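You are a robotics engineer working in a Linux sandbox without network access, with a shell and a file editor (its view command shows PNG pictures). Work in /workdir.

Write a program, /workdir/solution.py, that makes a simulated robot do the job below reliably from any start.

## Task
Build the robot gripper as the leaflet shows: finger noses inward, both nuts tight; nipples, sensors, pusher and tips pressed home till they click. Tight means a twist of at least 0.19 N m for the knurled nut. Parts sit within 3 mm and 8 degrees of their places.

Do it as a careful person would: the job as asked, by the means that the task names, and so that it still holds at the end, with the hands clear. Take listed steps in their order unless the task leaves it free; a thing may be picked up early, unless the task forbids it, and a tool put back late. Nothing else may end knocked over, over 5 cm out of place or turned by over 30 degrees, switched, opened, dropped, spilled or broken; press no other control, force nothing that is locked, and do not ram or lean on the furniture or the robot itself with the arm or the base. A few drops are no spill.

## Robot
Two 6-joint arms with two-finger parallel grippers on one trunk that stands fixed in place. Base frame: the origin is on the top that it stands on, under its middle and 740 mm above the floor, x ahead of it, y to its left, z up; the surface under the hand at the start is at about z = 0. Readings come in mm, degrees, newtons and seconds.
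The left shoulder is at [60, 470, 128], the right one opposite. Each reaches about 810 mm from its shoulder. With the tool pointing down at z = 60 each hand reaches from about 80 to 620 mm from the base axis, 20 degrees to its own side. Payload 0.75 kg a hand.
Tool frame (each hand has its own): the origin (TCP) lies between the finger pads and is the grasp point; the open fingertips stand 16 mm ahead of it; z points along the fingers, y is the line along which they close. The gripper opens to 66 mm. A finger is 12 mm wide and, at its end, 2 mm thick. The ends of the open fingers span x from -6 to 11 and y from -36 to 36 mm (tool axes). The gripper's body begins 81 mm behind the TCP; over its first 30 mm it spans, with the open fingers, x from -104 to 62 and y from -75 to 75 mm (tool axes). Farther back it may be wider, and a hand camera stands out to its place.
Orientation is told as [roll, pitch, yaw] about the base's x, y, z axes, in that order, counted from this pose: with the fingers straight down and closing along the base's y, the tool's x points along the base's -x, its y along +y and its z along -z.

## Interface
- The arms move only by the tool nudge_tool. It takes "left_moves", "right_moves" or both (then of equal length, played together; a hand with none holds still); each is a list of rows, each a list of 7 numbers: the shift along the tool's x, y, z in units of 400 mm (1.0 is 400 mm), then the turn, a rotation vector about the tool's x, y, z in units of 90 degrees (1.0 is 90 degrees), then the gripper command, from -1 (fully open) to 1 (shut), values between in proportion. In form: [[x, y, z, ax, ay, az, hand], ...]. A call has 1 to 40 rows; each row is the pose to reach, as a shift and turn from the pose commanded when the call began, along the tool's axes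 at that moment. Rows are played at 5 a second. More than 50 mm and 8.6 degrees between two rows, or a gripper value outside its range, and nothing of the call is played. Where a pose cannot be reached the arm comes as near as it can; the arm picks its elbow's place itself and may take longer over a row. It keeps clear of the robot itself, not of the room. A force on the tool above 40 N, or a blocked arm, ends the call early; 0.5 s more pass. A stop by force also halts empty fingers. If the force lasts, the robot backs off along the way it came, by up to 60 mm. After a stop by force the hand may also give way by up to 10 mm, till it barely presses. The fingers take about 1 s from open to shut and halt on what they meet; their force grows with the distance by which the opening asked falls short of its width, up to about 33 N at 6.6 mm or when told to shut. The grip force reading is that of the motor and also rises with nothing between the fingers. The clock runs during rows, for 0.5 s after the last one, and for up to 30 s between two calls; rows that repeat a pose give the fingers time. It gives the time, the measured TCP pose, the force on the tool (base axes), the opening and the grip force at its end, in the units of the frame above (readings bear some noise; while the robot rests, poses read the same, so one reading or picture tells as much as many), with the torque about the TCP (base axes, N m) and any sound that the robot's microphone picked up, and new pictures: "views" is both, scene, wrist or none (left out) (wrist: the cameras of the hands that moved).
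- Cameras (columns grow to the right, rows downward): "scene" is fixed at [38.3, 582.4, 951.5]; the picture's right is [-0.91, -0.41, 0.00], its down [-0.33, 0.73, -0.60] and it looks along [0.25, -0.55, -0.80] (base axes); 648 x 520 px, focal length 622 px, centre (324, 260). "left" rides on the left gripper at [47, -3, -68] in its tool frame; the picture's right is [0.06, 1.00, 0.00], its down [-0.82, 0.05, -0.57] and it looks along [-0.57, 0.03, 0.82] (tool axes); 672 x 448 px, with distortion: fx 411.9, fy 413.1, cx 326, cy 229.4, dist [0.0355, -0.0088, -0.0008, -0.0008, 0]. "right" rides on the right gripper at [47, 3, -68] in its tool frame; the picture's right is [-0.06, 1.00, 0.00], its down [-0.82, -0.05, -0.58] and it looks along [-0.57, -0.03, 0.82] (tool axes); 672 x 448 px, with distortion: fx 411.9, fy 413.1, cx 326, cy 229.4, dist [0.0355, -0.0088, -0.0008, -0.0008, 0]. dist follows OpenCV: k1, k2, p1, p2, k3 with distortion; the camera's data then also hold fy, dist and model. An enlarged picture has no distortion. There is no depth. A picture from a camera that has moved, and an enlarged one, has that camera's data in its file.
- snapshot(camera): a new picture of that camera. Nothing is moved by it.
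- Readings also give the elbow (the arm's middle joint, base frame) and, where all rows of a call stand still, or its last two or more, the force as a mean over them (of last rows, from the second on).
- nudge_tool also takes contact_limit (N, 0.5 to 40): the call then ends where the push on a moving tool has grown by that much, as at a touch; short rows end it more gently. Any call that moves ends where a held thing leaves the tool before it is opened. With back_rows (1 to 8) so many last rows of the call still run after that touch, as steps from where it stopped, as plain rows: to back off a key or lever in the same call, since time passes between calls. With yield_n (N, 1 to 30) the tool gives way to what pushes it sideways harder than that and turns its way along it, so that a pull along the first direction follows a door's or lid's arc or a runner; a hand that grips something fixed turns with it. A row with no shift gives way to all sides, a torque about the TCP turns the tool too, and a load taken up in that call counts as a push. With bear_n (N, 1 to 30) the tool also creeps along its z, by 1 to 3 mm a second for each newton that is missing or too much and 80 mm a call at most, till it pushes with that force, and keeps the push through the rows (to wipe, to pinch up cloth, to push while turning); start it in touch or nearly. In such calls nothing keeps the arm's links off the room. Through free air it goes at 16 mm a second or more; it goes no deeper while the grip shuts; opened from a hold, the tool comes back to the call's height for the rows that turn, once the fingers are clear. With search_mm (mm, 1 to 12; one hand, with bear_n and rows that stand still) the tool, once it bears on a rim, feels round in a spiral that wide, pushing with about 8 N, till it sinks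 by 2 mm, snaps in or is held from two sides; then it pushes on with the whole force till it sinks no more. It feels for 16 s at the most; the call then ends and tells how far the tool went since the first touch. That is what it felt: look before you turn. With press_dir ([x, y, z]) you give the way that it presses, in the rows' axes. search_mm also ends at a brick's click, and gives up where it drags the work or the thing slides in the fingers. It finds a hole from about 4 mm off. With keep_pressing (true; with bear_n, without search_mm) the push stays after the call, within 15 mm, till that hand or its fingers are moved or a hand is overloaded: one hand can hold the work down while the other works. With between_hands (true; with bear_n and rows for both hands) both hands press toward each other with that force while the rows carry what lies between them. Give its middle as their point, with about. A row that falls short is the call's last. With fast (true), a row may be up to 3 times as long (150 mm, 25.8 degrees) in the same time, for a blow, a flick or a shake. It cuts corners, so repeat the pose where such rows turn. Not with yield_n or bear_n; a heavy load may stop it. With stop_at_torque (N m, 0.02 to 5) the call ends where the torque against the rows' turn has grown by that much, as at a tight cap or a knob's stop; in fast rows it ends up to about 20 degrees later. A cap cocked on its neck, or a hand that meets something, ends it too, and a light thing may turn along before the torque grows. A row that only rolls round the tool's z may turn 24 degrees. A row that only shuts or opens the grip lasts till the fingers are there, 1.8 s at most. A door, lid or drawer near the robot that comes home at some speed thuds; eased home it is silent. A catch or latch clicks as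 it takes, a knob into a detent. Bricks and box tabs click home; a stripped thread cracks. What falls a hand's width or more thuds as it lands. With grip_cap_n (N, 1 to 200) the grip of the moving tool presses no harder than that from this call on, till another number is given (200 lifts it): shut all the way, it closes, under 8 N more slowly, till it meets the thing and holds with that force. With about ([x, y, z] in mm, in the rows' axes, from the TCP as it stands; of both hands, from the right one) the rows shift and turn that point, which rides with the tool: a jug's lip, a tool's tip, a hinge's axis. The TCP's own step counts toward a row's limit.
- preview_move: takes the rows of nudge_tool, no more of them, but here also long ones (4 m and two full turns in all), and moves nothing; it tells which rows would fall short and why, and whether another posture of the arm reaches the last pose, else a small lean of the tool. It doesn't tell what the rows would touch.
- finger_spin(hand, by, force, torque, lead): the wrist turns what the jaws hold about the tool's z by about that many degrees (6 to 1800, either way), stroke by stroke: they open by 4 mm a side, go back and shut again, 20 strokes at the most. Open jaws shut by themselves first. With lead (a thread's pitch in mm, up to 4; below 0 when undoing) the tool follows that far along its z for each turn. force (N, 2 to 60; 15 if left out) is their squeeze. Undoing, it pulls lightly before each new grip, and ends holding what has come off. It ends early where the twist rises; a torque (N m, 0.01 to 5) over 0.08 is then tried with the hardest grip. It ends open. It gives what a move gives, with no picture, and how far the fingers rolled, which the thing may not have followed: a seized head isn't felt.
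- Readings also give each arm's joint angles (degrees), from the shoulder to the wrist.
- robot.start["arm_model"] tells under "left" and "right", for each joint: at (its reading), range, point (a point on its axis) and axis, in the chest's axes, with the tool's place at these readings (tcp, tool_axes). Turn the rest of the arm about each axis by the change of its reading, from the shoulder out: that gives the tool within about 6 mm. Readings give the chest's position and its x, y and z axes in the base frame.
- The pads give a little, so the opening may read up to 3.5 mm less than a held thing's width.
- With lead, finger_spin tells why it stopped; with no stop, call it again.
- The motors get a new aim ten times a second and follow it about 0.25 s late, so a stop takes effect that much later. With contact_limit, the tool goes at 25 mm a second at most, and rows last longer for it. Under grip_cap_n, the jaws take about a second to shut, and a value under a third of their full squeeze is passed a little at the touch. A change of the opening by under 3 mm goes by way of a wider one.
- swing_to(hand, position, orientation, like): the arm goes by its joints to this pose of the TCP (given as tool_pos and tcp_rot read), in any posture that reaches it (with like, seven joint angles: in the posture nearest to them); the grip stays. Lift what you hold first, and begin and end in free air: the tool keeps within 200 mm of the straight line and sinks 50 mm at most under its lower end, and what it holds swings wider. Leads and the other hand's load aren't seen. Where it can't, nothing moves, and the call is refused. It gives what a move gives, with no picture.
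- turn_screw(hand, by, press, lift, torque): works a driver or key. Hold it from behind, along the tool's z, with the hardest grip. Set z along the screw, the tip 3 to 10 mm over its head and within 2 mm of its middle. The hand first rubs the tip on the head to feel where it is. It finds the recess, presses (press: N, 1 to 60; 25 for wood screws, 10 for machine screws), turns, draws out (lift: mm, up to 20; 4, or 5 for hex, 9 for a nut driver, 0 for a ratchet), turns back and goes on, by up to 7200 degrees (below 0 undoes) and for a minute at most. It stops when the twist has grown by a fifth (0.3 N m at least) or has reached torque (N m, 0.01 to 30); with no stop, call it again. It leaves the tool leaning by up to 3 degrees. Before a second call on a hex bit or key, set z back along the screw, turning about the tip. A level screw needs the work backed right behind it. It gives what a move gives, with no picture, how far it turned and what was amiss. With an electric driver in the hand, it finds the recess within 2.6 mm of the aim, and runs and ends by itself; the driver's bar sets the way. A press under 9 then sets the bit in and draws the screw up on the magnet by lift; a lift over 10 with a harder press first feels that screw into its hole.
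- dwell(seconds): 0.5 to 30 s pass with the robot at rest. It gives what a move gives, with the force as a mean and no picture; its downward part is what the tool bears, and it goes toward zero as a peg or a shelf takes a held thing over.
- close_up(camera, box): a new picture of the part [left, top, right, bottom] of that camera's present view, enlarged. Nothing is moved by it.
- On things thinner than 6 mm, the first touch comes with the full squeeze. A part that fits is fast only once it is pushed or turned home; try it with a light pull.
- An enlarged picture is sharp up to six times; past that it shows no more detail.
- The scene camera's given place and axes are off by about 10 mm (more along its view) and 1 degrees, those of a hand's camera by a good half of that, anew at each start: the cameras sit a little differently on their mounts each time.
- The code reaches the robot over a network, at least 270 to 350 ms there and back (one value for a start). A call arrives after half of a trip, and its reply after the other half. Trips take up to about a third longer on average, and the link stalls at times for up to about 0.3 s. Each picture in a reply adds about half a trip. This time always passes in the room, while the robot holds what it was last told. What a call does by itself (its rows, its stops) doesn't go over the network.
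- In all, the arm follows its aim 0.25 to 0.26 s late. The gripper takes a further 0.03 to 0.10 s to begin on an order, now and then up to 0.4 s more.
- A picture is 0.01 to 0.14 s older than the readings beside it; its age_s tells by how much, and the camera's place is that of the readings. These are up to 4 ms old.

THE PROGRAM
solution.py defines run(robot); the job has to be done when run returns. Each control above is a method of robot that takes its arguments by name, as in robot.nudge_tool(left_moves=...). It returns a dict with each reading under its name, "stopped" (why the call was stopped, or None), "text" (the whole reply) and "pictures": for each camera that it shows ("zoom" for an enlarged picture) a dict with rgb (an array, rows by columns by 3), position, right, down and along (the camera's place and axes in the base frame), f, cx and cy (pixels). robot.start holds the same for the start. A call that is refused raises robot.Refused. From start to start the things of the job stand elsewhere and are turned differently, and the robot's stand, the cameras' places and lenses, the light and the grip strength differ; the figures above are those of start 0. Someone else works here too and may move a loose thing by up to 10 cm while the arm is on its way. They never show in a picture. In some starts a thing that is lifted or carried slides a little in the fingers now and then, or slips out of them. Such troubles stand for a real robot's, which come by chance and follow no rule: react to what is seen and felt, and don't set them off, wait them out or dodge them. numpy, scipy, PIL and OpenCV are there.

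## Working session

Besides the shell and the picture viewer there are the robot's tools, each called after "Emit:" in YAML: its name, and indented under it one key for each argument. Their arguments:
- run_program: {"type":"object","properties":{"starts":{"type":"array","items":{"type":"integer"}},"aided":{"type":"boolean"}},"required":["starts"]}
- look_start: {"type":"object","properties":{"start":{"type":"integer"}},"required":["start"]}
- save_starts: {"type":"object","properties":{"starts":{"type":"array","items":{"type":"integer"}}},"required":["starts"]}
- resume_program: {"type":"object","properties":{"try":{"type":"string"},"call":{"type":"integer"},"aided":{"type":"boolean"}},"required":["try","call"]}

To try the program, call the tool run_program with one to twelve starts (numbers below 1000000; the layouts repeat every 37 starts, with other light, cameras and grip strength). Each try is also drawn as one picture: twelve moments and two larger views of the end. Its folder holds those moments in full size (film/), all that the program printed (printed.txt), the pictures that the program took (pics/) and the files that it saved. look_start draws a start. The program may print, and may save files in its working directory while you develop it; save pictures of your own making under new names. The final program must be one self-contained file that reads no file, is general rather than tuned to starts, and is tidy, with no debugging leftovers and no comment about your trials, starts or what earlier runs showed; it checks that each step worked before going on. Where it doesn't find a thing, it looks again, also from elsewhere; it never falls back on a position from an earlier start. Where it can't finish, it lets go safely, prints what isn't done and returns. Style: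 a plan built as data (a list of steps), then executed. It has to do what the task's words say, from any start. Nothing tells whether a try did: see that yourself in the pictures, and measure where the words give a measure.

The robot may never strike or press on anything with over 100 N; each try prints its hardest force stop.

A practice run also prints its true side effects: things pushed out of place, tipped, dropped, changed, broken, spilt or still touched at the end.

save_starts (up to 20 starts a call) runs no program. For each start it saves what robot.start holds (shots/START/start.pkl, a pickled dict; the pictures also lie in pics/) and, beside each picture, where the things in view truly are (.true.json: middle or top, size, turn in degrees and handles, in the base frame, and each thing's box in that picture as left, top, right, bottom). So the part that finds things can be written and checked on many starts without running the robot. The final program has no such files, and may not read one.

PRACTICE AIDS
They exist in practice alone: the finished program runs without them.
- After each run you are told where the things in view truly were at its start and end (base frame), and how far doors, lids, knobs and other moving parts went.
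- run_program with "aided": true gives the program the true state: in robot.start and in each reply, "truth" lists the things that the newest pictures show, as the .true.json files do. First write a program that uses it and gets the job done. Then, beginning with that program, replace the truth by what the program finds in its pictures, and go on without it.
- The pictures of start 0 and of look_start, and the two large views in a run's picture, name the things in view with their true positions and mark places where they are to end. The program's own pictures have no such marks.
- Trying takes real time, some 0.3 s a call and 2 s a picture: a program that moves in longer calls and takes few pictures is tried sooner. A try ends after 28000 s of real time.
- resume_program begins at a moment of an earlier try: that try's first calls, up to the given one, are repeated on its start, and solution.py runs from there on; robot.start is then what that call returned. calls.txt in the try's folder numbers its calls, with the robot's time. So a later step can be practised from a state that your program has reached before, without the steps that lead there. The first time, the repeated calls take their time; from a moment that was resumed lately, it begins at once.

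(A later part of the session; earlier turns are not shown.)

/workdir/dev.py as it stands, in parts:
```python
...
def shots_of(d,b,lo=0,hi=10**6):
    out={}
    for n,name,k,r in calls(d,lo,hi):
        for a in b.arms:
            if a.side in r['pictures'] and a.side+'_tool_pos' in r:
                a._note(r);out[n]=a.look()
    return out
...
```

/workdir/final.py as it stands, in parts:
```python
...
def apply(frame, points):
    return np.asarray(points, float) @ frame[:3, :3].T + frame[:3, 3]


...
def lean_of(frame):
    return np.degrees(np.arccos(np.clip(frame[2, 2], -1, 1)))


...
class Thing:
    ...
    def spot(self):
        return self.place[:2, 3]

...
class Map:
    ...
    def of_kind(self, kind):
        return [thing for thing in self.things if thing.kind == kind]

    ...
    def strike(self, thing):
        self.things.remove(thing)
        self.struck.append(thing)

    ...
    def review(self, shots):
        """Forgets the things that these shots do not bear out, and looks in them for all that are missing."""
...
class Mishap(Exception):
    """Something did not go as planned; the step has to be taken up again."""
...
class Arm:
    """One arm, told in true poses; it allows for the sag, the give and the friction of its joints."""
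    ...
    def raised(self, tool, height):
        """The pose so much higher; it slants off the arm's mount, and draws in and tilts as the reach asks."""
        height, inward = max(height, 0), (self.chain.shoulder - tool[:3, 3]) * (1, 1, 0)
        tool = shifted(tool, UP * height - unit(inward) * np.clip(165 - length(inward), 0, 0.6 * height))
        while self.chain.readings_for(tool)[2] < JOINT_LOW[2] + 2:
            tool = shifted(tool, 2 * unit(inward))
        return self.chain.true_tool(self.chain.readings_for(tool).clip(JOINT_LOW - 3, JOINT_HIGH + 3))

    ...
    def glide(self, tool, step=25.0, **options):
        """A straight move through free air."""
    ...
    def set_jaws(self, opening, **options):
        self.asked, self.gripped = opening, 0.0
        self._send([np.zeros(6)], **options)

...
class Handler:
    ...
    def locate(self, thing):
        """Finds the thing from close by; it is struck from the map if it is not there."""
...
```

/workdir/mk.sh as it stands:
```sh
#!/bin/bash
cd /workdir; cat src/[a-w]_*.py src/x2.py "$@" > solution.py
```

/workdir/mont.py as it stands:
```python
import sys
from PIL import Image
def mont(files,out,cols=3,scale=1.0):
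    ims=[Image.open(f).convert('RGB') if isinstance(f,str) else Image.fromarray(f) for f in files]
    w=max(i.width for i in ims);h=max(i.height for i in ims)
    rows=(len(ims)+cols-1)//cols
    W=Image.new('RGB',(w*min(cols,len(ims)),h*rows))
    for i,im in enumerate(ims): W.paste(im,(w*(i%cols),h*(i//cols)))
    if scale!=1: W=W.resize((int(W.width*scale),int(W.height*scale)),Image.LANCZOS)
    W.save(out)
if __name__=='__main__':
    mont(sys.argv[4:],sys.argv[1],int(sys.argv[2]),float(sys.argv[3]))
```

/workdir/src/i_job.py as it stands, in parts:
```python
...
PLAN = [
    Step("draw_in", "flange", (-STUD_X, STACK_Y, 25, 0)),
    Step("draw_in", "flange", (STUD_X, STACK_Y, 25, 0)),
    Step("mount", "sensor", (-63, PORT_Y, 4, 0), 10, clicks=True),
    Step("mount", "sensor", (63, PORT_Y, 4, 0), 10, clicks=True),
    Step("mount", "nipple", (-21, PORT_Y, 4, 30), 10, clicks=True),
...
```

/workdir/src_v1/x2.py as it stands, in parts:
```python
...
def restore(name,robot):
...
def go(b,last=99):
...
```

Emit:
resume_program:
  try: "068_start78"
  call: 863
  aided: true

```text
start 78: the program ran to its end; ended at 1616 s after 0 calls; force stops 0; side effects: none; picture: runs/069_start78/film.png
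truly, at the start (base frame, mm): gripper flange middle [384.0, 128.0, 37.0], turned -70.0 degrees; dowel pin middle [117.0, -135.0, 15.0], turned 163.0 degrees; dowel pin middle [297.0, -250.0, 15.0], turned 180.0 degrees; orange cushion ring middle [184.0, -318.0, 5.0], turned -7.0 degrees; yellow housing middle [219.0, 212.0, 12.0], turned -104.0 degrees; piston middle [338.0, -252.0, 24.0], turned 27.0 degrees; blue guide plate middle [281.0, 443.0, 7.0], turned -13.0 degrees; jaw slide middle [289.0, -371.0, 18.0], turned -41.0 degrees; jaw slide middle [85.0, 36.0, 18.0], turned 131.0 degrees; black cover plate middle [498.0, 420.0, 5.0], turned -132.0 degrees; gripper finger middle [147.0, -50.0, 24.0], turned -124.0 degrees; gripper finger middle [153.0, 86.0, 24.0], turned 150.0 degrees; brass hose nipple middle [200.0, -19.0, 17.0], turned 166.0 degrees; green sensor middle [227.0, 45.0, 18.0], turned 54.0 degrees; green sensor middle [326.0, -180.0, 18.0], turned 106.0 degrees; knurled nut middle [389.0, -180.0, 9.0], turned 19.0 degrees
truly, at the end (base frame, mm): gripper flange middle [378.0, 134.0, 37.0], turned -70.0 degrees; yellow housing middle [399.0, 141.0, 26.0], turned -70.0 degrees; blue guide plate middle [398.0, 142.0, 45.0], turned -70.0 degrees; jaw slide middle [410.0, 111.0, 60.0], turned -69.0 degrees; jaw slide middle [386.0, 173.0, 60.0], turned 110.0 degrees; black cover plate middle [398.0, 142.0, 56.0], turned 110.0 degrees; gripper finger middle [147.0, -50.0, 24.0], turned -124.0 degrees; gripper finger middle [153.0, 86.0, 24.0], turned 150.0 degrees; brass hose nipple middle [356.0, 103.0, 21.0], turned -129.0 degrees; brass hose nipple middle [341.0, 143.0, 21.0], turned -70.0 degrees; green sensor middle [326.0, 182.0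, 22.0], turned 118.0 degrees; green sensor middle [370.0, 64.0, 22.0], turned -120.0 degrees; knurled nut middle [425.0, 72.0, 70.0], turned 52.0 degrees; white pusher middle [399.0, 141.0, 72.0], turned 105.0 degrees; red finger tip middle [497.0, -230.0, 10.0], turned -11.0 degrees; red finger tip middle [488.0, -276.0, 10.0], turned -124.0 degrees
```

```bash
cd /workdir && cp final_v1.py solution.py; d=$(ls -d runs/* | tail -1); echo $d; cut -c1-150 $d/log.txt | grep -v "level\|stack\|base" | head -40
```

```text
runs/069_start78
=== STEP 20 mount finger try 1 call 863 t 0
CRASH step.depth + 12) ~~~~~~~~~~~~~~~~~~~^^^^^^^^^^^^^^^^^^^^^^^^^^^^^^^^^^^ File "solution.py", line 1621, in toward_seat return self.first_carry(ar
```

```bash
cd /workdir && tail -c 200 runs/069_start78/log.txt; cat > t.py <<'E'
Arm.glare=0
def run(robot):
    go(restore('/workdir/runs/068_start78/s863.pkl',robot),22)
E
./mk.sh t.py
```

```text
File "solution.py", line 1618, in onward return carry and replace(carry, cost=carry.cost + 40 * arm.glare ** 2) ^^^^^^^^^ AttributeError: 'Arm' object has no attribute 'glare'. Did you mean: 'glide'?
```

Emit:
resume_program:
  try: "068_start78"
  call: 863
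  aided: true

```text
start 78: the program ran to its end; ended at 1709 s after 43 calls; force stops 0; side effects: none; picture: runs/070_start78/film.png
truly, at the start (base frame, mm): gripper flange middle [384.0, 128.0, 37.0], turned -70.0 degrees; dowel pin middle [117.0, -135.0, 15.0], turned 163.0 degrees; dowel pin middle [297.0, -250.0, 15.0], turned 180.0 degrees; orange cushion ring middle [184.0, -318.0, 5.0], turned -7.0 degrees; yellow housing middle [219.0, 212.0, 12.0], turned -104.0 degrees; piston middle [338.0, -252.0, 24.0], turned 27.0 degrees; blue guide plate middle [281.0, 443.0, 7.0], turned -13.0 degrees; jaw slide middle [289.0, -371.0, 18.0], turned -41.0 degrees; jaw slide middle [85.0, 36.0, 18.0], turned 131.0 degrees; black cover plate middle [498.0, 420.0, 5.0], turned -132.0 degrees; gripper finger middle [147.0, -50.0, 24.0], turned -124.0 degrees; gripper finger middle [153.0, 86.0, 24.0], turned 150.0 degrees; brass hose nipple middle [200.0, -19.0, 17.0], turned 166.0 degrees; green sensor middle [227.0, 45.0, 18.0], turned 54.0 degrees; green sensor middle [326.0, -180.0, 18.0], turned 106.0 degrees; knurled nut middle [389.0, -180.0, 9.0], turned 19.0 degrees
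truly, at the end (base frame, mm): gripper flange middle [378.0, 134.0, 37.0], turned -70.0 degrees; yellow housing middle [399.0, 142.0, 26.0], turned -70.0 degrees; blue guide plate middle [398.0, 142.0, 45.0], turned -70.0 degrees; jaw slide middle [386.0, 174.0, 60.0], turned 110.0 degrees; black cover plate middle [398.0, 142.0, 56.0], turned 110.0 degrees; gripper finger middle [408.0, 116.0, 86.0], turned 110.0 degrees; gripper finger middle [387.0, 170.0, 86.0], turned -70.0 degrees; brass hose nipple middle [356.0, 103.0, 21.0], turned -129.0 degrees; brass hose nipple middle [341.0, 143.0, 21.0], turned -70.0 degrees; green sensor middle [326.0, 182.0, 22.0], turned 118.0 degrees; green sensor middle [370.0, 64.0, 22.0], turned -120.0 degrees; knurled nut middle [425.0, 72.0, 70.0], turned 52.0 degrees; knurled nut middle [373.0, 211.0, 70.0], turned -155.0 degrees; white pusher middle [399.0, 141.0, 72.0], turned 105.0 degrees; red finger tip middle [497.0, -230.0, 10.0], turned -11.0 degrees; red finger tip middle [488.0, -276.0, 10.0], turned -124.0 degrees
```

```bash
cd /workdir && cp final_v1.py solution.py; d=$(ls -d runs/* | tail -1); echo $d; cut -c1-130 $d/log.txt | grep -v "level\|stack\|base" | head -40
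```

```text
runs/070_start78
=== STEP 20 mount finger try 1 call 863 t 0
## 863 finger 0 [158. 85.] left direct cost 2.3 lean 0 joints [-76. 16. 105. 0. 59. 43.] [-42. 19. 87. 0. 74. -63.]
866 seen finger 0.76 0.73 245 [-0.3 0.4 -0.78 -0.21 0.01 -1.22]
868 l at part miss [ 0.7 -0.3 -0.7] [0. 0.2 0.2] F [0.0, -0.9, 2.6] open 46.7
869 l shut miss [ 0.3 -0.2 -1.6] [-0. 0.3 0.3] F [-1.3, -0.9, 4.6] open 32.2
870 held 0.86 316 [ 0.04 -0.19 -1.34 -0.74 -0.45 0.33]
873 held 0.86 316 [ 0.14 -0.06 0.44 0.19 -0.18 -0.23]
874 held 0.85 316 [-0.02 0.1 0.02 0.16 0.04 0.14]
878 l down miss [-0.1 0.6 0.9] [-0.2 0. -0.2] F [0.3, -1.6, 3.0] open 32.2
879 l pressed 3 miss [-0.3 0.5 -0.7] [-0.3 0. -0.2] F [1.3, -1.2, 4.7] open 32.2
879 held 0.85 316 [-0.01 0.08 -0.21 -0.02 0.04 -0.08]
SEATED 0 [-0.23 0.57 -0.96]
881 l open pos [389.6 173.7 107.3] F [0.2, -1.3, -0.1] open 49.0
882 play 0.6 -1.7 0.81
882 seated finger 0.81 245 [-1.29 -0.86 -0.55 -0.19 -0.65 -0.32]
TRUE finger [-2.1 -1.2 0. ] 0 0.0 flange [378.0, 134.0, 37.0] -70.0
=== STEP 21 mount finger try 1 call 882 t 1654.7
## 882 finger 0 [151. -45.] left direct cost 2.7 lean 0 joints [ -80. 39. 68. 0. 73. -136.] [-46. 32. 69. 0. 79. 24.]
885 seen finger 0.68 0.56 145 [-0.72 0.53 -0.6 0.02 -0.07 -0.2 ]
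887 l at part miss [-0. 0.3 0.7] [-0. -0.1 -0.2] F [-0.3, -0.8, 2.4] open 38.2
888 l shut miss [-0.2 0.3 0.1] [ 0. -0. -0.3] F [0.0, 0.9, 4.5] open 23.0
889 held 0.73 192 [-0.65 0.12 -0.8 0.14 0.21 -0.1 ]
892 held 0.72 192 [-0.11 -0.35 0.14 -0.45 0.04 0.05]
893 held 0.69 192 [ 0.02 0.04 -0.03 0.06 -0.02 -0.03]
897 l rubbed miss [-0.4 1.3 -8.6] [ 0.4 0.5 -0. ] F [-5.7, 5.7, -1.8] open 23.0
898 l down miss [-0. 0.7 0. ] [0.1 0.3 0.1] F [1.9, -1.9, 4.4] open 23.0
899 l pressed 3 miss [-0. 0.7 -0.1] [0.1 0.3 0.1] F [1.8, -2.4, 7.5] open 23.0
899 held 0.73 192 [ 0.16 -0.18 0.47 -0.19 0. 0.25]
SEATED 0 [0.11 0.95 0.4 ]
901 l open pos [411.6 112.7 97.9] F [4.5, -5.6, -0.1] open 40.0
902 play 0.6 0.4 0.82
902 seated finger 0.82 143 [ 1.38 -0.23 0.18 -0.3 0.72 -0.19]
TRUE finger [-1.5 0. 0. ] 0 -180.0 flange [378.0, 134.0, 37.0] -70.0
ALL DONE []
FINAL
TRUE flange [ 74. -22. -25.1] 0 0.0 flange [378.0, 134.0, 37.0] -70.0
TRUE flange [-74. -22. -25.1] 0 0.0 flange [378.0, 134.0, 37.0] -70.0
TRUE sensor [ 0.1 -0.4 0. ] 0 -172.0 flange [378.0, 134.0, 37.0] -70.0
TRUE sensor [0. 0.5 0. ] 0 -50.0 flange [378.0, 134.0, 37.0] -70.0
TRUE nipple [-0.1 0.3 0.5] 0 0.0 flange [378.0, 134.0, 37.0] -70.0
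```

```bash
cd /workdir && cat > t.py <<'E'
Arm.glare=0
def run(robot):
    b=restore('/workdir/runs/068_start78/s863.pkl',robot);hit=set()
    def drop(lift):
        a=b.arm;a.set_jaws(a.opening+8);a.glide(a.raised(a.tool,lift),12);a.set_jaws(0);a.part=None;a.load=0;a.gripped=0
        raise Mishap('harness drop')
    press,sink=b.press_home,b.sink
    def p(step):
        if step is PLAN[20] and step not in hit: hit.add(step);drop(11)
        return press(step)
    def s(step):
        if step in PLAN[21:23] and step not in hit: hit.add(step);drop(15)
        return sink(step)
    b.press_home,b.sink=p,s
    go(b,23)
E
./mk.sh t.py
```

```text
(no output)
```

Emit:
resume_program:
  try: "068_start78"
  call: 863
  aided: true

```text
start 78: the program ran to its end; ended at 1872 s after 123 calls; force stops 0; side effects: none; picture: runs/071_start78/film.png
truly, at the start (base frame, mm): gripper flange middle [384.0, 128.0, 37.0], turned -70.0 degrees; dowel pin middle [117.0, -135.0, 15.0], turned 163.0 degrees; dowel pin middle [297.0, -250.0, 15.0], turned 180.0 degrees; orange cushion ring middle [184.0, -318.0, 5.0], turned -7.0 degrees; yellow housing middle [219.0, 212.0, 12.0], turned -104.0 degrees; piston middle [338.0, -252.0, 24.0], turned 27.0 degrees; blue guide plate middle [281.0, 443.0, 7.0], turned -13.0 degrees; jaw slide middle [289.0, -371.0, 18.0], turned -41.0 degrees; jaw slide middle [85.0, 36.0, 18.0], turned 131.0 degrees; black cover plate middle [498.0, 420.0, 5.0], turned -132.0 degrees; gripper finger middle [147.0, -50.0, 24.0], turned -124.0 degrees; gripper finger middle [153.0, 86.0, 24.0], turned 150.0 degrees; brass hose nipple middle [200.0, -19.0, 17.0], turned 166.0 degrees; green sensor middle [227.0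, 45.0, 18.0], turned 54.0 degrees; green sensor middle [326.0, -180.0, 18.0], turned 106.0 degrees; knurled nut middle [389.0, -180.0, 9.0], turned 19.0 degrees
truly, at the end (base frame, mm): gripper flange middle [378.0, 134.0, 37.0], turned -70.0 degrees; yellow housing middle [399.0, 142.0, 26.0], turned -70.0 degrees; blue guide plate middle [398.0, 142.0, 45.0], turned -70.0 degrees; jaw slide middle [410.0, 112.0, 60.0], turned -70.0 degrees; jaw slide middle [386.0, 174.0, 60.0], turned 110.0 degrees; black cover plate middle [398.0, 142.0, 56.0], turned 110.0 degrees; gripper finger middle [408.0, 116.0, 86.0], turned 110.0 degrees; gripper finger middle [387.0, 169.0, 86.0], turned -69.0 degrees; brass hose nipple middle [356.0, 103.0, 21.0], turned -129.0 degrees; brass hose nipple middle [341.0, 143.0, 21.0], turned -70.0 degrees; green sensor middle [326.0, 182.0, 22.0], turned 118.0 degrees; green sensor middle [370.0, 64.0, 22.0], turned -120.0 degrees; knurled nut middle [425.0, 72.0, 70.0], turned 52.0 degrees; knurled nut middle [373.0, 211.0, 70.0], turned -155.0 degrees; white pusher middle [399.0, 141.0, 72.0], turned 105.0 degrees; red finger tip middle [301.0, 262.0, 8.0], turned -23.0 degrees
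mount finger: harness drop
mount finger: harness drop
mount tip: harness drop
mount tip: the tip is not in its place
```

```bash
cd /workdir && cp final_v1.py solution.py; d=$(ls -d runs/* | tail -1); echo $d; cut -c1-130 $d/log.txt | grep "===\|!!\|seated\|TRU\|LOOSE\|AGAIN\|looked\|DONE\|FAILED\|CRASH\|seen" | head -40
```

```text
runs/071_start78
=== STEP 20 mount finger try 1 call 863 t 0
866 seen finger 0.74 0.71 245 [-0.35 0.02 -0.81 0.11 -0.03 -0.59]
!! over the seat 881 harness drop [ 0.38 -3.48 13.87]
885 seated finger 0.83 247 [-1.62 -0.9 -0.53 0.2 -0.27 0.33]
TRUE finger [-1.2 -1.6 0. ] 0 0.0 flange [378.0, 134.0, 37.0] -70.0
=== STEP 21 mount finger try 1 call 885 t 1659.1
888 seen finger 0.72 0.62 145 [-0.91 0.29 -0.68 -0.01 -0.06 0.17]
!! over the seat 899 harness drop [-0.63 0.49 42.03]
903 seated finger 0.84 131 [ 0.65 -0. -0.13 -0.04 0.26 -0.31]
TRUE finger [-1.5 0. 0. ] 0 -180.0 flange [378.0, 134.0, 37.0] -70.0
=== STEP 22 mount tip try 1 call 903 t 1695.9
907 seen tip 0.92 0.87 105 [-0.23 -0.15 0.11 0.02 -0.05 0.05]
919 seen tip 0.74 0.63 105 [-0.52 -1.25 -0.1 0.04 -0.02 4.23]
=== STEP 22 mount tip try 2 call 919 t 1728.2
923 seen tip 0.87 0.78 105 [-0.58 1.06 -0.31 -0.01 -0.02 1.94]
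!! over the seat 934 harness drop [-0.51 4.57 31.29]
938 TRUTH odd tip [301. 262. 8.] yaw -23.0 tilt 90
938 seated tip 0.33 105 [-0.35 -0.14 -0.01 -0.06 -0.12 -0.01]
!! 938 the tip is not in its place [391.51 166.56 193.96] 1766.3
=== STEP 22 mount tip try 3 call 938 t 1766.3
946 looked round [] [('tip', array([ 492., -273.]), 0), ('tip', array([301., 264.]), 90), ('flange', array([379., 137.]), 0)]
949 seen tip 0.83 0.78 105 [-0.17 -0.69 0.05 0.05 -0.03 -0.03]
961 seen tip 0.69 0.61 148 [-0.51 0.96 -0.11 -0. -0.05 5.57]
=== STEP 22 mount tip try 4 call 961 t 1815.0
965 seen tip 0.92 0.87 105 [ 0.82 0.62 -0.25 -0.06 -0.01 0.3 ]
982 seated tip 0.88 104 [ 1.06 0.35 0.22 0.09 0.06 -0.01]
TRUE tip [-1.5 -1.1 -0. ] 0 31.0 flange [378.0, 134.0, 37.0] -70.0
ALL DONE []
TRUE flange [ 74. -22. -25.1] 0 0.0 flange [378.0, 134.0, 37.0] -70.0
TRUE flange [-74. -22. -25.1] 0 0.0 flange [378.0, 134.0, 37.0] -70.0
TRUE sensor [ 0.1 -0.4 0. ] 0 -172.0 flange [378.0, 134.0, 37.0] -70.0
TRUE sensor [0. 0.5 0. ] 0 -50.0 flange [378.0, 134.0, 37.0] -70.0
TRUE nipple [-0.1 0.3 0.5] 0 0.0 flange [378.0, 134.0, 37.0] -70.0
TRUE nipple [0.6 0.7 0.5] 0 -59.0 flange [378.0, 134.0, 37.0] -70.0
TRUE housing [-0.3 0.5 0. ] 0 0.0 flange [378.0, 134.0, 37.0] -70.0
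TRUE guide [-0.7 -0.5 0. ] 0 0.0 flange [378.0, 134.0, 37.0] -70.0
TRUE slide [-1.9 -0.8 0. ] 0 -180.0 flange [378.0, 134.0, 37.0] -70.0
TRUE slide [-1.4 0.5 0. ] 0 0.0 flange [378.0, 134.0, 37.0] -70.0
TRUE cover [-0.7 -0.5 -0.4] 0 -180.0 flange [378.0, 134.0, 37.0] -70.0
TRUE pusher [0.6 0.1 0.5] 0 175.0 flange [378.0, 134.0, 37.0] -70.0
```

```bash
cd /workdir && python3 - <<'E'
from dev import *
import dev;dev.log2=lambda *a:0
b=restore('runs/068_start89/s865.pkl',None);S=shots_of('068_start89',b,866,874)
b.table.review(list(S.values()));print([(t.spot.round(),round(lean_of(t.body))) for t in b.table.of_kind('nut')])
b=restore('runs/068_start78/s1061.pkl',None);S=shots_of('068_start78',b,1062,1070)
for i in range(3):
    b.table.review(list(S.values()));print([(t.spot.round(),round(lean_of(t.body))) for t in b.table.of_kind('finger')])
    for t in b.table.of_kind('finger'): b.table.strike(t)
b=restore('runs/068_start98/s512.pkl',None);S=shots_of('068_start98',b,513,524);b.table.review(list(S.values()))
t=min(b.table.of_kind('nut'),key=lambda t:t.spot[0]);print(t.spot,lean_of(t.body));b.arm=b.arms[0];shots_of('068_start98',b,526,526)
try: b.locate(t)
except Mishap as m: print(m,apply(t.body,(0,0,9)),lean_of(t.body))
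E
python3 fin.py && cp final.py solution.py && cp final.py final_v2.py && rm -rf src_v2 && cp -r src src_v2
```

```text
[(array([ 301., -264.]), 0), (array([  82., -241.]), 180)]
    forget finger [ 374. -546.] [0.13 0.58]
[(array([ 216., -548.]), 0)]
[(array([ 216., -548.]), 0)]
[]
[156.43 -32.58] 0.0
0   seen nut 0.63 0.5 125 [ -1.3   -0.93  -0.07   0.06  -0.01 164.71]
the nut is another way up [156.46 -33.87  11.43] 45.992972804363724
lines 2299 unused []
undefined set()
long []
```

Emit:
run_program:
  starts: [200,300,400,500,600,700,800,900,1000,1100]

```text
start 200: the program ran to its end; ended at 1834 s after 1122 calls; force stops 0; side effects: none; picture: runs/072_start200/film.png
truly, at the start (base frame, mm): gripper flange middle [243.0, 39.0, 37.0], turned 6.0 degrees; dowel pin middle [399.0, -420.0, 15.0], turned 108.0 degrees; dowel pin middle [314.0, -54.0, 15.0], turned -37.0 degrees; orange cushion ring middle [455.0, -374.0, 5.0], turned 171.0 degrees; yellow housing middle [171.0, 306.0, 12.0], turned -152.0 degrees; piston middle [210.0, -295.0, 24.0], turned 129.0 degrees; blue guide plate middle [317.0, 286.0, 7.0], turned -99.0 degrees; jaw slide middle [433.0, -23.0, 18.0], turned -81.0 degrees; jaw slide middle [285.0, -260.0, 18.0], turned -105.0 degrees; black cover plate middle [424.0, 197.0, 5.0], turned 68.0 degrees; gripper finger middle [473.0, -303.0, 24.0], turned 72.0 degrees; gripper finger middle [425.0, 72.0, 24.0], turned -79.0 degrees; brass hose nipple middle [361.0, -97.0, 17.0], turned -85.0 degrees; brass hose nipple middle [217.0, 129.0, 17.0], turned 40.0 degrees; green sensor middle [378.0, -273.0, 18.0], turned 115.0 degrees; green sensor middle [315.0, 136.0, 18.0], turned -118.0 degrees
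truly, at the end (base frame, mm): gripper flange middle [235.0, 57.0, 37.0], turned 2.0 degrees; yellow housing middle [235.0, 80.0, 26.0], turned -178.0 degrees; blue guide plate middle [235.0, 80.0, 45.0], turned 2.0 degrees; jaw slide middle [202.0, 79.0, 60.0], turned 2.0 degrees; jaw slide middle [268.0, 81.0, 60.0], turned 2.0 degrees; black cover plate middle [235.0, 80.0, 56.0], turned -178.0 degrees; gripper finger middle [263.0, 80.0, 86.0], turned -178.0 degrees; gripper finger middle [206.0, 79.0, 86.0], turned 2.0 degrees; brass hose nipple middle [257.0, 26.0, 21.0], turned -57.0 degrees; brass hose nipple middle [215.0, 25.0, 21.0], turned 61.0 degrees; green sensor middle [299.0, 27.0, 22.0], turned 140.0 degrees; green sensor middle [173.0, 23.0, 22.0], turned -112.0 degrees; knurled nut middle [309.0, 82.0, 70.0], turned 27.0 degrees; knurled nut middle [161.0, 77.0, 70.0], turned 146.0 degrees; white pusher middle [235.0, 80.0, 72.0], turned 168.0 degrees; red finger tip middle [255.0, 80.0, 112.0], turned -118.0 degrees
mount housing: the part slipped out of the fingers
tighten nut: twist of 0.34 N m
tighten nut: twist of 0.32 N m
The gripper is built.

start 300: the program ran to its end; ended at 1967 s after 995 calls; force stops 0; side effects: none; picture: runs/072_start300/film.png
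truly, at the start (base frame, mm): gripper flange middle [384.0, 128.0, 37.0], turned -70.0 degrees; orange cushion ring middle [184.0, -318.0, 5.0], turned -7.0 degrees; yellow housing middle [219.0, 212.0, 12.0], turned -104.0 degrees; piston middle [338.0, -252.0, 24.0], turned 27.0 degrees; blue guide plate middle [281.0, 443.0, 7.0], turned -13.0 degrees; jaw slide middle [289.0, -371.0, 18.0], turned -41.0 degrees; jaw slide middle [85.0, 36.0, 18.0], turned 131.0 degrees; black cover plate middle [497.0, 420.0, 5.0], turned -132.0 degrees; gripper finger middle [147.0, -50.0, 24.0], turned -124.0 degrees; gripper finger middle [153.0, 86.0, 24.0], turned 150.0 degrees; brass hose nipple middle [497.0, -352.0, 17.0], turned -176.0 degrees; brass hose nipple middle [200.0, -18.0, 17.0], turned 166.0 degrees; green sensor middle [227.0, 45.0, 18.0], turned 54.0 degrees; green sensor middle [326.0, -180.0, 18.0], turned 106.0 degrees; knurled nut middle [389.0, -180.0, 9.0], turned 19.0 degrees; knurled nut middle [407.0, -83.0, 9.0], turned -165.0 degrees
truly, at the end (base frame, mm): gripper flange middle [374.0, 138.0, 37.0], turned -70.0 degrees; yellow housing middle [394.0, 145.0, 26.0], turned -70.0 degrees; blue guide plate middle [394.0, 145.0, 45.0], turned -70.0 degrees; black cover plate middle [394.0, 146.0, 56.0], turned 110.0 degrees; gripper finger middle [404.0, 118.0, 86.0], turned 109.0 degrees; gripper finger middle [384.0, 173.0, 86.0], turned -70.0 degrees; brass hose nipple middle [351.0, 107.0, 21.0], turned -130.0 degrees; brass hose nipple middle [337.0, 146.0, 21.0], turned 110.0 degrees; green sensor middle [322.0, 186.0, 22.0], turned 123.0 degrees; green sensor middle [365.0, 67.0, 22.0], turned 47.0 degrees; knurled nut middle [420.0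, 76.0, 70.0], turned 55.0 degrees; knurled nut middle [369.0, 215.0, 70.0], turned -145.0 degrees; white pusher middle [394.0, 145.0, 72.0], turned 87.0 degrees; red finger tip middle [387.0, 166.0, 112.0], turned 4.0 degrees; red finger tip middle [402.0, 125.0, 113.0], turned -41.0 degrees; pin holder middle [290.0, -95.0, 8.0], turned -90.0 degrees
tighten nut: twist of 0.32 N m
tighten nut: twist of 0.34 N m
The gripper is built.

start 400: the program ran to its end; ended at 1927 s after 1010 calls; force stops 0; side effects: none; picture: runs/072_start400/film.png
truly, at the start (base frame, mm): gripper flange middle [329.0, 132.0, 37.0], turned 179.0 degrees; dowel pin middle [382.0, -138.0, 15.0], turned 100.0 degrees; dowel pin middle [341.0, 55.0, 15.0], turned 27.0 degrees; orange cushion ring middle [626.0, -219.0, 5.0], turned -5.0 degrees; yellow housing middle [87.0, 266.0, 12.0], turned -118.0 degrees; piston middle [386.0, -34.0, 24.0], turned 1.0 degrees; blue guide plate middle [306.0, 390.0, 7.0], turned -75.0 degrees; jaw slide middle [489.0, -58.0, 18.0], turned -21.0 degrees; jaw slide middle [268.0, -192.0, 18.0], turned -7.0 degrees; black cover plate middle [457.0, 310.0, 5.0], turned 77.0 degrees; gripper finger middle [219.0, 23.0, 24.0], turned 145.0 degrees; gripper finger middle [386.0, -238.0, 24.0], turned -94.0 degrees; brass hose nipple middle [382.0, 257.0, 17.0], turned -135.0 degrees; brass hose nipple middle [432.0, -83.0, 17.0], turned -14.0 degrees; green sensor middle [204.0, -197.0, 18.0], turned -158.0 degrees; green sensor middle [274.0, 2.0, 18.0], turned 83.0 degrees
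truly, at the end (base frame, mm): gripper flange middle [320.0, 148.0, 37.0], turned -180.0 degrees; yellow housing middle [321.0, 127.0, 26.0], turned 0.0 degrees; blue guide plate middle [320.0, 127.0, 45.0], turned 0.0 degrees; jaw slide middle [353.0, 128.0, 60.0], turned 0.0 degrees; jaw slide middle [287.0, 127.0, 60.0], turned -180.0 degrees; black cover plate middle [319.0, 127.0, 56.0], turned -180.0 degrees; gripper finger middle [348.0, 128.0, 86.0], turned 180.0 degrees; gripper finger middle [291.0, 127.0, 86.0], turned 0.0 degrees; brass hose nipple middle [341.0, 180.0, 21.0], turned -128.0 degrees; brass hose nipple middle [299.0, 180.0, 21.0], turned 120.0 degrees; green sensor middle [257.0, 180.0, 22.0], turned -120.0 degrees; green sensor middle [383.0, 181.0, 22.0], turned 99.0 degrees; knurled nut middle [394.0, 127.0, 70.0], turned -128.0 degrees; knurled nut middle [246.0, 126.0, 70.0], turned -35.0 degrees; white pusher middle [320.0, 128.0, 72.0], turned -46.0 degrees; red finger tip middle [341.0, 128.0, 112.0], turned -76.0 degrees
mount ring: the fingers missed the ring
mount nut: the part slipped out of the fingers
tighten nut: twist of 0.36 N m
tighten nut: twist of 0.33 N m
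The gripper is built.

start 500: the program ran to its end; ended at 1598 s after 942 calls; force stops 0; side effects: none; picture: runs/072_start500/film.png
truly, at the start (base frame, mm): gripper flange middle [248.0, 95.0, 37.0], turned -92.0 degrees; dowel pin middle [326.0, 224.0, 15.0], turned -102.0 degrees; dowel pin middle [416.0, -255.0, 15.0], turned 9.0 degrees; orange cushion ring middle [83.0, -94.0, 5.0], turned 15.0 degrees; yellow housing middle [98.0, 306.0, 12.0], turned 40.0 degrees; piston middle [93.0, -16.0, 24.0], turned -175.0 degrees; blue guide plate middle [263.0, 294.0, 7.0], turned 103.0 degrees; jaw slide middle [133.0, 97.0, 18.0], turned 3.0 degrees; jaw slide middle [345.0, -87.0, 18.0], turned -169.0 degrees; black cover plate middle [366.0, 341.0, 5.0], turned -96.0 degrees; gripper finger middle [121.0, 167.0, 24.0], turned 166.0 degrees; gripper finger middle [292.0, -55.0, 24.0], turned -79.0 degrees; brass hose nipple middle [249.0, -226.0, 17.0], turned 12.0 degrees; brass hose nipple middle [340.0, -282.0, 17.0], turned 103.0 degrees; green sensor middle [332.0, 168.0, 18.0], turned -4.0 degrees; green sensor middle [169.0, 158.0, 18.0], turned 165.0 degrees
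truly, at the end (base frame, mm): gripper flange middle [245.0, 101.0, 37.0], turned -92.0 degrees; yellow housing middle [266.0, 101.0, 26.0], turned 88.0 degrees; blue guide plate middle [266.0, 100.0, 45.0], turned 89.0 degrees; jaw slide middle [265.0, 68.0, 60.0], turned -91.0 degrees; black cover plate middle [266.0, 100.0, 56.0], turned -92.0 degrees; gripper finger middle [267.0, 129.0, 86.0], turned -92.0 degrees; gripper finger middle [265.0, 73.0, 86.0], turned 89.0 degrees; brass hose nipple middle [213.0, 123.0, 21.0], turned -92.0 degrees; brass hose nipple middle [212.0, 81.0, 21.0], turned 148.0 degrees; green sensor middle [211.0, 39.0, 22.0], turned -4.0 degrees; green sensor middle [214.0, 165.0, 22.0], turned 139.0 degrees; knurled nut middle [264.0, 27.0, 70.0], turned 80.0 degrees; knurled nut middle [269.0, 174.0, 70.0], turned -132.0 degrees; white pusher middle [266.0, 100.0, 72.0], turned 57.0 degrees; red finger tip middle [267.0, 122.0, 112.0], turned 174.0 degrees; red finger tip middle [266.0, 80.0, 112.0], turned 163.0 degrees
tighten nut: twist of 0.35 N m
tighten nut: twist of 0.33 N m
The gripper is built.

start 600: the program ran to its end; ended at 1116 s after 580 calls; force stops 0; side effects: none; picture: runs/072_start600/film.png
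truly, at the start (base frame, mm): gripper flange middle [345.0, 155.0, 37.0], turned 144.0 degrees; dowel pin middle [149.0, -209.0, 15.0], turned 179.0 degrees; dowel pin middle [374.0, -186.0, 15.0], turned 45.0 degrees; orange cushion ring middle [502.0, -120.0, 5.0], turned -83.0 degrees; yellow housing middle [92.0, 211.0, 12.0], turned 104.0 degrees; piston middle [402.0, -322.0, 24.0], turned 78.0 degrees; blue guide plate middle [271.0, 384.0, 7.0], turned -168.0 degrees; jaw slide middle [202.0, 40.0, 18.0], turned -78.0 degrees; jaw slide middle [210.0, -286.0, 18.0], turned 147.0 degrees; black cover plate middle [419.0, 406.0, 5.0], turned -101.0 degrees; gripper finger middle [485.0, -242.0, 24.0], turned 178.0 degrees; gripper finger middle [185.0, -32.0, 24.0], turned 0.0 degrees; brass hose nipple middle [400.0, -143.0, 17.0], turned -125.0 degrees; brass hose nipple middle [474.0, 138.0, 17.0], turned 5.0 degrees; green sensor middle [309.0, 30.0, 18.0], turned 128.0 degrees; green sensor middle [78.0, -17.0, 18.0], turned 15.0 degrees
truly, at the end (base frame, mm): gripper flange middle [345.0, 155.0, 37.0], turned 144.0 degrees; dowel pin middle [366.0, 113.0, 18.0], turned 106.0 degrees; orange cushion ring middle [332.0, 137.0, 19.0], turned -31.0 degrees; yellow housing middle [342.0, 167.0, 38.0], turned 144.0 degrees; piston middle [402.0, -322.0, 24.0], turned 78.0 degrees; blue guide plate middle [271.0, 384.0, 7.0], turned -168.0 degrees; jaw slide middle [202.0, 40.0, 18.0], turned -78.0 degrees; jaw slide middle [210.0, -286.0, 18.0], turned 147.0 degrees; black cover plate middle [419.0, 406.0, 5.0], turned -101.0 degrees; gripper finger middle [485.0, -242.0, 24.0], turned 178.0 degrees; gripper finger middle [185.0, -32.0, 24.0],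 turned 0.0 degrees; brass hose nipple middle [347.0, 193.0, 21.0], turned -156.0 degrees; knurled nut middle [413.0, -26.0, 9.0], turned -19.0 degrees; knurled nut middle [398.0, -98.0, 9.0], turned 145.0 degrees; white pusher middle [320.0, -254.0, 8.0], turned -124.0 degrees; red finger tip middle [338.0, -193.0, 10.0], turned -8.0 degrees
mount housing: the part slipped out of the fingers
mount housing: no housing is there to be taken
mount housing: no housing is there to be taken
mount housing: no housing is there to be taken
mount housing: no housing is there to be taken
Not done: mount housing, mount piston, mount guide, mount slide, mount slide, mount cover, mount pusher, mount nut, tighten nut, mount nut, tighten nut, mount finger, mount finger, mount tip, mount tip

start 700: the program ran to its end; ended at 1707 s after 819 calls; force stops 0; side effects: none; picture: runs/072_start700/film.png
truly, at the start (base frame, mm): gripper flange middle [358.0, 128.0, 37.0], turned -87.0 degrees; dowel pin middle [391.0, -5.0, 15.0], turned 58.0 degrees; orange cushion ring middle [230.0, -1.0, 5.0], turned 156.0 degrees; yellow housing middle [275.0, 331.0, 12.0], turned -95.0 degrees; piston middle [423.0, -237.0, 24.0], turned -106.0 degrees; blue guide plate middle [468.0, 370.0, 7.0], turned -85.0 degrees; jaw slide middle [494.0, -1.0, 18.0], turned 11.0 degrees; jaw slide middle [349.0, -216.0, 18.0], turned -29.0 degrees; black cover plate middle [454.0, 175.0, 5.0], turned -89.0 degrees; gripper finger middle [254.0, 138.0, 24.0], turned -86.0 degrees; gripper finger middle [536.0, -210.0, 24.0], turned -21.0 degrees; brass hose nipple middle [162.0, -35.0, 17.0], turned 10.0 degrees; brass hose nipple middle [467.0, -134.0, 17.0], turned -140.0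 degrees; green sensor middle [373.0, -152.0, 18.0], turned -13.0 degrees; green sensor middle [300.0, -265.0, 18.0], turned -143.0 degrees; knurled nut middle [180.0, -136.0, 9.0], turned 16.0 degrees
truly, at the end (base frame, mm): gripper flange middle [351.0, 134.0, 37.0], turned -87.0 degrees; yellow housing middle [372.0, 136.0, 26.0], turned -87.0 degrees; blue guide plate middle [372.0, 136.0, 45.0], turned -87.0 degrees; black cover plate middle [372.0, 136.0, 56.0], turned -87.0 degrees; gripper finger middle [370.0, 165.0, 86.0], turned -87.0 degrees; gripper finger middle [373.0, 109.0, 86.0], turned 93.0 degrees; brass hose nipple middle [318.0, 154.0, 21.0], turned 33.0 degrees; brass hose nipple middle [320.0, 112.0, 21.0], turned -26.0 degrees; green sensor middle [316.0, 196.0, 22.0], turned 65.0 degrees; green sensor middle [322.0, 70.0, 22.0], turned -174.0 degrees; knurled nut middle [369.0, 209.0, 70.0], turned -1.0 degrees; knurled nut middle [377.0, 62.0, 70.0], turned 87.0 degrees; white pusher middle [371.0, 137.0, 72.0], turned 109.0 degrees; red finger tip middle [372.0, 116.0, 112.0], turned -111.0 degrees; red finger tip middle [371.0, 158.0, 112.0], turned 0.0 degrees; pin holder middle [290.0, -95.0, 8.0], turned -90.0 degrees
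tighten nut: twist of 0.35 N m
tighten nut: twist of 0.33 N m
The gripper is built.

start 800: the program ran to its end; ended at 1601 s after 787 calls; force stops 0; side effects: none; picture: runs/072_start800/film.png
truly, at the start (base frame, mm): gripper flange middle [351.0, -86.0, 37.0], turned 171.0 degrees; dowel pin middle [262.0, 29.0, 15.0], turned -4.0 degrees; dowel pin middle [433.0, -452.0, 15.0], turned 120.0 degrees; orange cushion ring middle [384.0, -192.0, 5.0], turned 149.0 degrees; yellow housing middle [161.0, 171.0, 12.0], turned -178.0 degrees; piston middle [105.0, -148.0, 24.0], turned 147.0 degrees; blue guide plate middle [312.0, 276.0, 7.0], turned 97.0 degrees; jaw slide middle [446.0, -220.0, 18.0], turned -126.0 degrees; jaw slide middle [12.0, -295.0, 18.0], turned -80.0 degrees; black cover plate middle [393.0, 172.0, 5.0], turned -94.0 degrees; gripper finger middle [284.0, 90.0, 24.0], turned 42.0 degrees; gripper finger middle [349.0, -280.0, 24.0], turned -113.0 degrees; brass hose nipple middle [156.0, -239.0, 17.0], turned -175.0 degrees; brass hose nipple middle [219.0, -53.0, 17.0], turned 26.0 degrees; green sensor middle [257.0, -415.0, 18.0], turned 36.0 degrees; green sensor middle [213.0, -126.0, 18.0], turned -135.0 degrees
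truly, at the end (base frame, mm): gripper flange middle [346.0, -92.0, 37.0], turned 171.0 degrees; yellow housing middle [341.0, -114.0, 26.0], turned -9.0 degrees; blue guide plate middle [343.0, -113.0, 45.0], turned -9.0 degrees; black cover plate middle [342.0, -113.0, 56.0], turned 171.0 degrees; gripper finger middle [315.0, -109.0, 86.0], turned -10.0 degrees; gripper finger middle [371.0, -119.0, 86.0], turned 171.0 degrees; brass hose nipple middle [330.0, -57.0, 21.0], turned 171.0 degrees; brass hose nipple middle [371.0, -64.0, 21.0], turned 112.0 degrees; green sensor middle [288.0, -51.0, 22.0], turned 84.0 degrees; green sensor middle [413.0, -71.0, 22.0], turned -140.0 degrees; knurled nut middle [415.0, -126.0, 70.0], turned -88.0 degrees; knurled nut middle [269.0, -103.0, 70.0], turned -113.0 degrees; white pusher middle [342.0, -114.0, 72.0], turned -48.0 degrees; red finger tip middle [364.0, -118.0, 112.0], turned 136.0 degrees; red finger tip middle [322.0, -111.0, 112.0], turned -56.0 degrees; pin holder middle [240.0, -245.0, 8.0], turned -90.0 degrees
tighten nut: twist of 0.31 N m
tighten nut: twist of 0.34 N m
mount tip: the fingers missed the tip
The gripper is built.

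start 900: the program ran to its end; ended at 1609 s after 748 calls; force stops 0; side effects: none; picture: runs/072_start900/film.png
truly, at the start (base frame, mm): gripper flange middle [324.0, 13.0, 37.0], turned -19.0 degrees; dowel pin middle [388.0, -175.0, 15.0], turned -51.0 degrees; dowel pin middle [403.0, -336.0, 15.0], turned -149.0 degrees; orange cushion ring middle [406.0, -259.0, 5.0], turned -138.0 degrees; yellow housing middle [119.0, 230.0, 12.0], turned -100.0 degrees; piston middle [487.0, -412.0, 24.0], turned 117.0 degrees; blue guide plate middle [379.0, 284.0, 7.0], turned -91.0 degrees; jaw slide middle [116.0, -246.0, 18.0], turned 96.0 degrees; jaw slide middle [133.0, -180.0, 18.0], turned 51.0 degrees; black cover plate middle [473.0, 282.0, 5.0], turned 107.0 degrees; gripper finger middle [322.0, -406.0, 24.0], turned 150.0 degrees; gripper finger middle [448.0, -193.0, 24.0], turned -43.0 degrees; brass hose nipple middle [506.0, -350.0, 17.0], turned 49.0 degrees; brass hose nipple middle [421.0, 135.0, 17.0], turned -6.0 degrees; green sensor middle [355.0, -181.0, 18.0], turned 88.0 degrees; green sensor middle [482.0, 88.0, 18.0], turned 48.0 degrees
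truly, at the end (base frame, mm): gripper flange middle [316.0, 40.0, 37.0], turned -8.0 degrees; yellow housing middle [318.0, 61.0, 26.0], turned -8.0 degrees; blue guide plate middle [320.0, 62.0, 45.0], turned -8.0 degrees; jaw slide middle [286.0, 67.0, 60.0], turned -8.0 degrees; black cover plate middle [318.0, 62.0, 56.0], turned 172.0 degrees; gripper finger middle [348.0, 58.0, 86.0], turned 172.0 degrees; gripper finger middle [291.0, 66.0, 86.0], turned -8.0 degrees; brass hose nipple middle [332.0, 5.0, 21.0], turned -128.0 degrees; brass hose nipple middle [290.0, 11.0, 21.0], turned -8.0 degrees; green sensor middle [249.0, 18.0, 22.0], turned 123.0 degrees; green sensor middle [373.0, -1.0, 22.0], turned 36.0 degrees; knurled nut middle [392.0, 51.0, 70.0], turned -51.0 degrees; knurled nut middle [246.0, 73.0, 70.0], turned -14.0 degrees; white pusher middle [319.0, 61.0, 72.0], turned 69.0 degrees; red finger tip middle [298.0, 65.0, 112.0], turned 47.0 degrees; red finger tip middle [341.0, 59.0, 112.0], turned 28.0 degrees
tighten nut: twist of 0.34 N m
tighten nut: twist of 0.33 N m
The gripper is built.

start 1000: the program ran to its end; ended at 1870 s after 889 calls; force stops 0; side effects: none; picture: runs/072_start1000/film.png
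truly, at the start (base frame, mm): gripper flange middle [364.0, 141.0, 37.0], turned -81.0 degrees; dowel pin middle [224.0, -345.0, 15.0], turned 19.0 degrees; dowel pin middle [507.0, -287.0, 15.0], turned -9.0 degrees; orange cushion ring middle [468.0, 14.0, 5.0], turned 8.0 degrees; yellow housing middle [181.0, 148.0, 12.0], turned 92.0 degrees; piston middle [149.0, -13.0, 24.0], turned -124.0 degrees; blue guide plate middle [400.0, 382.0, 7.0], turned 85.0 degrees; jaw slide middle [449.0, -67.0, 18.0], turned -15.0 degrees; jaw slide middle [309.0, 7.0, 18.0], turned 31.0 degrees; black cover plate middle [233.0, 342.0, 5.0], turned -163.0 degrees; gripper finger middle [339.0, -202.0, 24.0], turned 5.0 degrees; gripper finger middle [468.0, 160.0, 24.0], turned -161.0 degrees; brass hose nipple middle [580.0, -210.0, 17.0], turned -66.0 degrees; brass hose nipple middle [186.0, -143.0, 17.0], turned -65.0 degrees; green sensor middle [554.0, -116.0, 18.0], turned -51.0 degrees; green sensor middle [255.0, 102.0, 18.0], turned 158.0 degrees
truly, at the end (base frame, mm): gripper flange middle [353.0, 151.0, 37.0], turned -83.0 degrees; yellow housing middle [374.0, 154.0, 26.0], turned 97.0 degrees; blue guide plate middle [375.0, 154.0, 45.0], turned 97.0 degrees; black cover plate middle [374.0, 154.0, 56.0], turned 97.0 degrees; gripper finger middle [378.0, 126.0, 86.0], turned 97.0 degrees; gripper finger middle [371.0, 182.0, 86.0], turned -83.0 degrees; brass hose nipple middle [324.0, 126.0, 21.0], turned -22.0 degrees; brass hose nipple middle [319.0, 168.0, 21.0], turned -84.0 degrees; green sensor middle [328.0, 84.0, 22.0], turned -14.0 degrees; green sensor middle [314.0, 209.0, 22.0], turned -162.0 degrees; knurled nut middle [383.0, 80.0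, 70.0], turned 56.0 degrees; knurled nut middle [366.0, 227.0, 70.0], turned -135.0 degrees; white pusher middle [374.0, 154.0, 72.0], turned -20.0 degrees; red finger tip middle [377.0, 133.0, 112.0], turned 66.0 degrees; red finger tip middle [372.0, 175.0, 112.0], turned -180.0 degrees; pin holder middle [290.0, -95.0, 8.0], turned -90.0 degrees
tighten nut: twist of 0.31 N m
tighten nut: twist of 0.31 N m
The gripper is built.

start 1100: the program ran to its end; ended at 1974 s after 967 calls; force stops 0; side effects: none; picture: runs/072_start1100/film.png
truly, at the start (base frame, mm): gripper flange middle [338.0, 102.0, 37.0], turned -86.0 degrees; dowel pin middle [115.0, -98.0, 15.0], turned -70.0 degrees; dowel pin middle [216.0, 93.0, 15.0], turned -139.0 degrees; orange cushion ring middle [220.0, -286.0, 5.0], turned -119.0 degrees; yellow housing middle [161.0, 209.0, 12.0], turned 164.0 degrees; piston middle [429.0, -370.0, 24.0], turned 22.0 degrees; blue guide plate middle [300.0, 340.0, 7.0], turned -97.0 degrees; jaw slide middle [185.0, -387.0, 18.0], turned -125.0 degrees; jaw slide middle [134.0, -46.0, 18.0], turned -70.0 degrees; black cover plate middle [404.0, 341.0, 5.0], turned -100.0 degrees; gripper finger middle [462.0, 154.0, 24.0], turned -93.0 degrees; gripper finger middle [436.0, -253.0, 24.0], turned 121.0 degrees; brass hose nipple middle [516.0, -40.0, 17.0], turned -102.0 degrees; brass hose nipple middle [476.0, -398.0, 17.0], turned 107.0 degrees; green sensor middle [363.0, -163.0, 18.0], turned -130.0 degrees; green sensor middle [405.0, -184.0, 18.0], turned -174.0 degrees
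truly, at the end (base frame, mm): gripper flange middle [324.0, 114.0, 37.0], turned -87.0 degrees; yellow housing middle [346.0, 116.0, 26.0], turned 93.0 degrees; blue guide plate middle [346.0, 116.0, 45.0], turned -87.0 degrees; black cover plate middle [346.0, 116.0, 56.0], turned -87.0 degrees; gripper finger middle [348.0, 87.0, 86.0], turned 92.0 degrees; gripper finger middle [345.0, 145.0, 86.0], turned -87.0 degrees; green sensor middle [295.0, 50.0, 22.0], turned -137.0 degrees; knurled nut middle [343.0, 189.0, 70.0], turned 20.0 degrees; knurled nut middle [350.0, 42.0, 70.0], turned 103.0 degrees; white pusher middle [346.0, 116.0, 72.0], turned -124.0 degrees; red finger tip middle [347.0, 95.0, 112.0], turned 3.0 degrees; red finger tip middle [345.0, 138.0, 112.0], turned -83.0 degrees; pin holder middle [290.0, -145.0, 8.0], turned -90.0 degrees
mount piston: the piston is not where it was
tighten nut: twist of 0.37 N m
tighten nut: twist of 0.35 N m
mount finger: the part slipped out of the fingers
mount finger: the finger is not where it was
The gripper is built.
```

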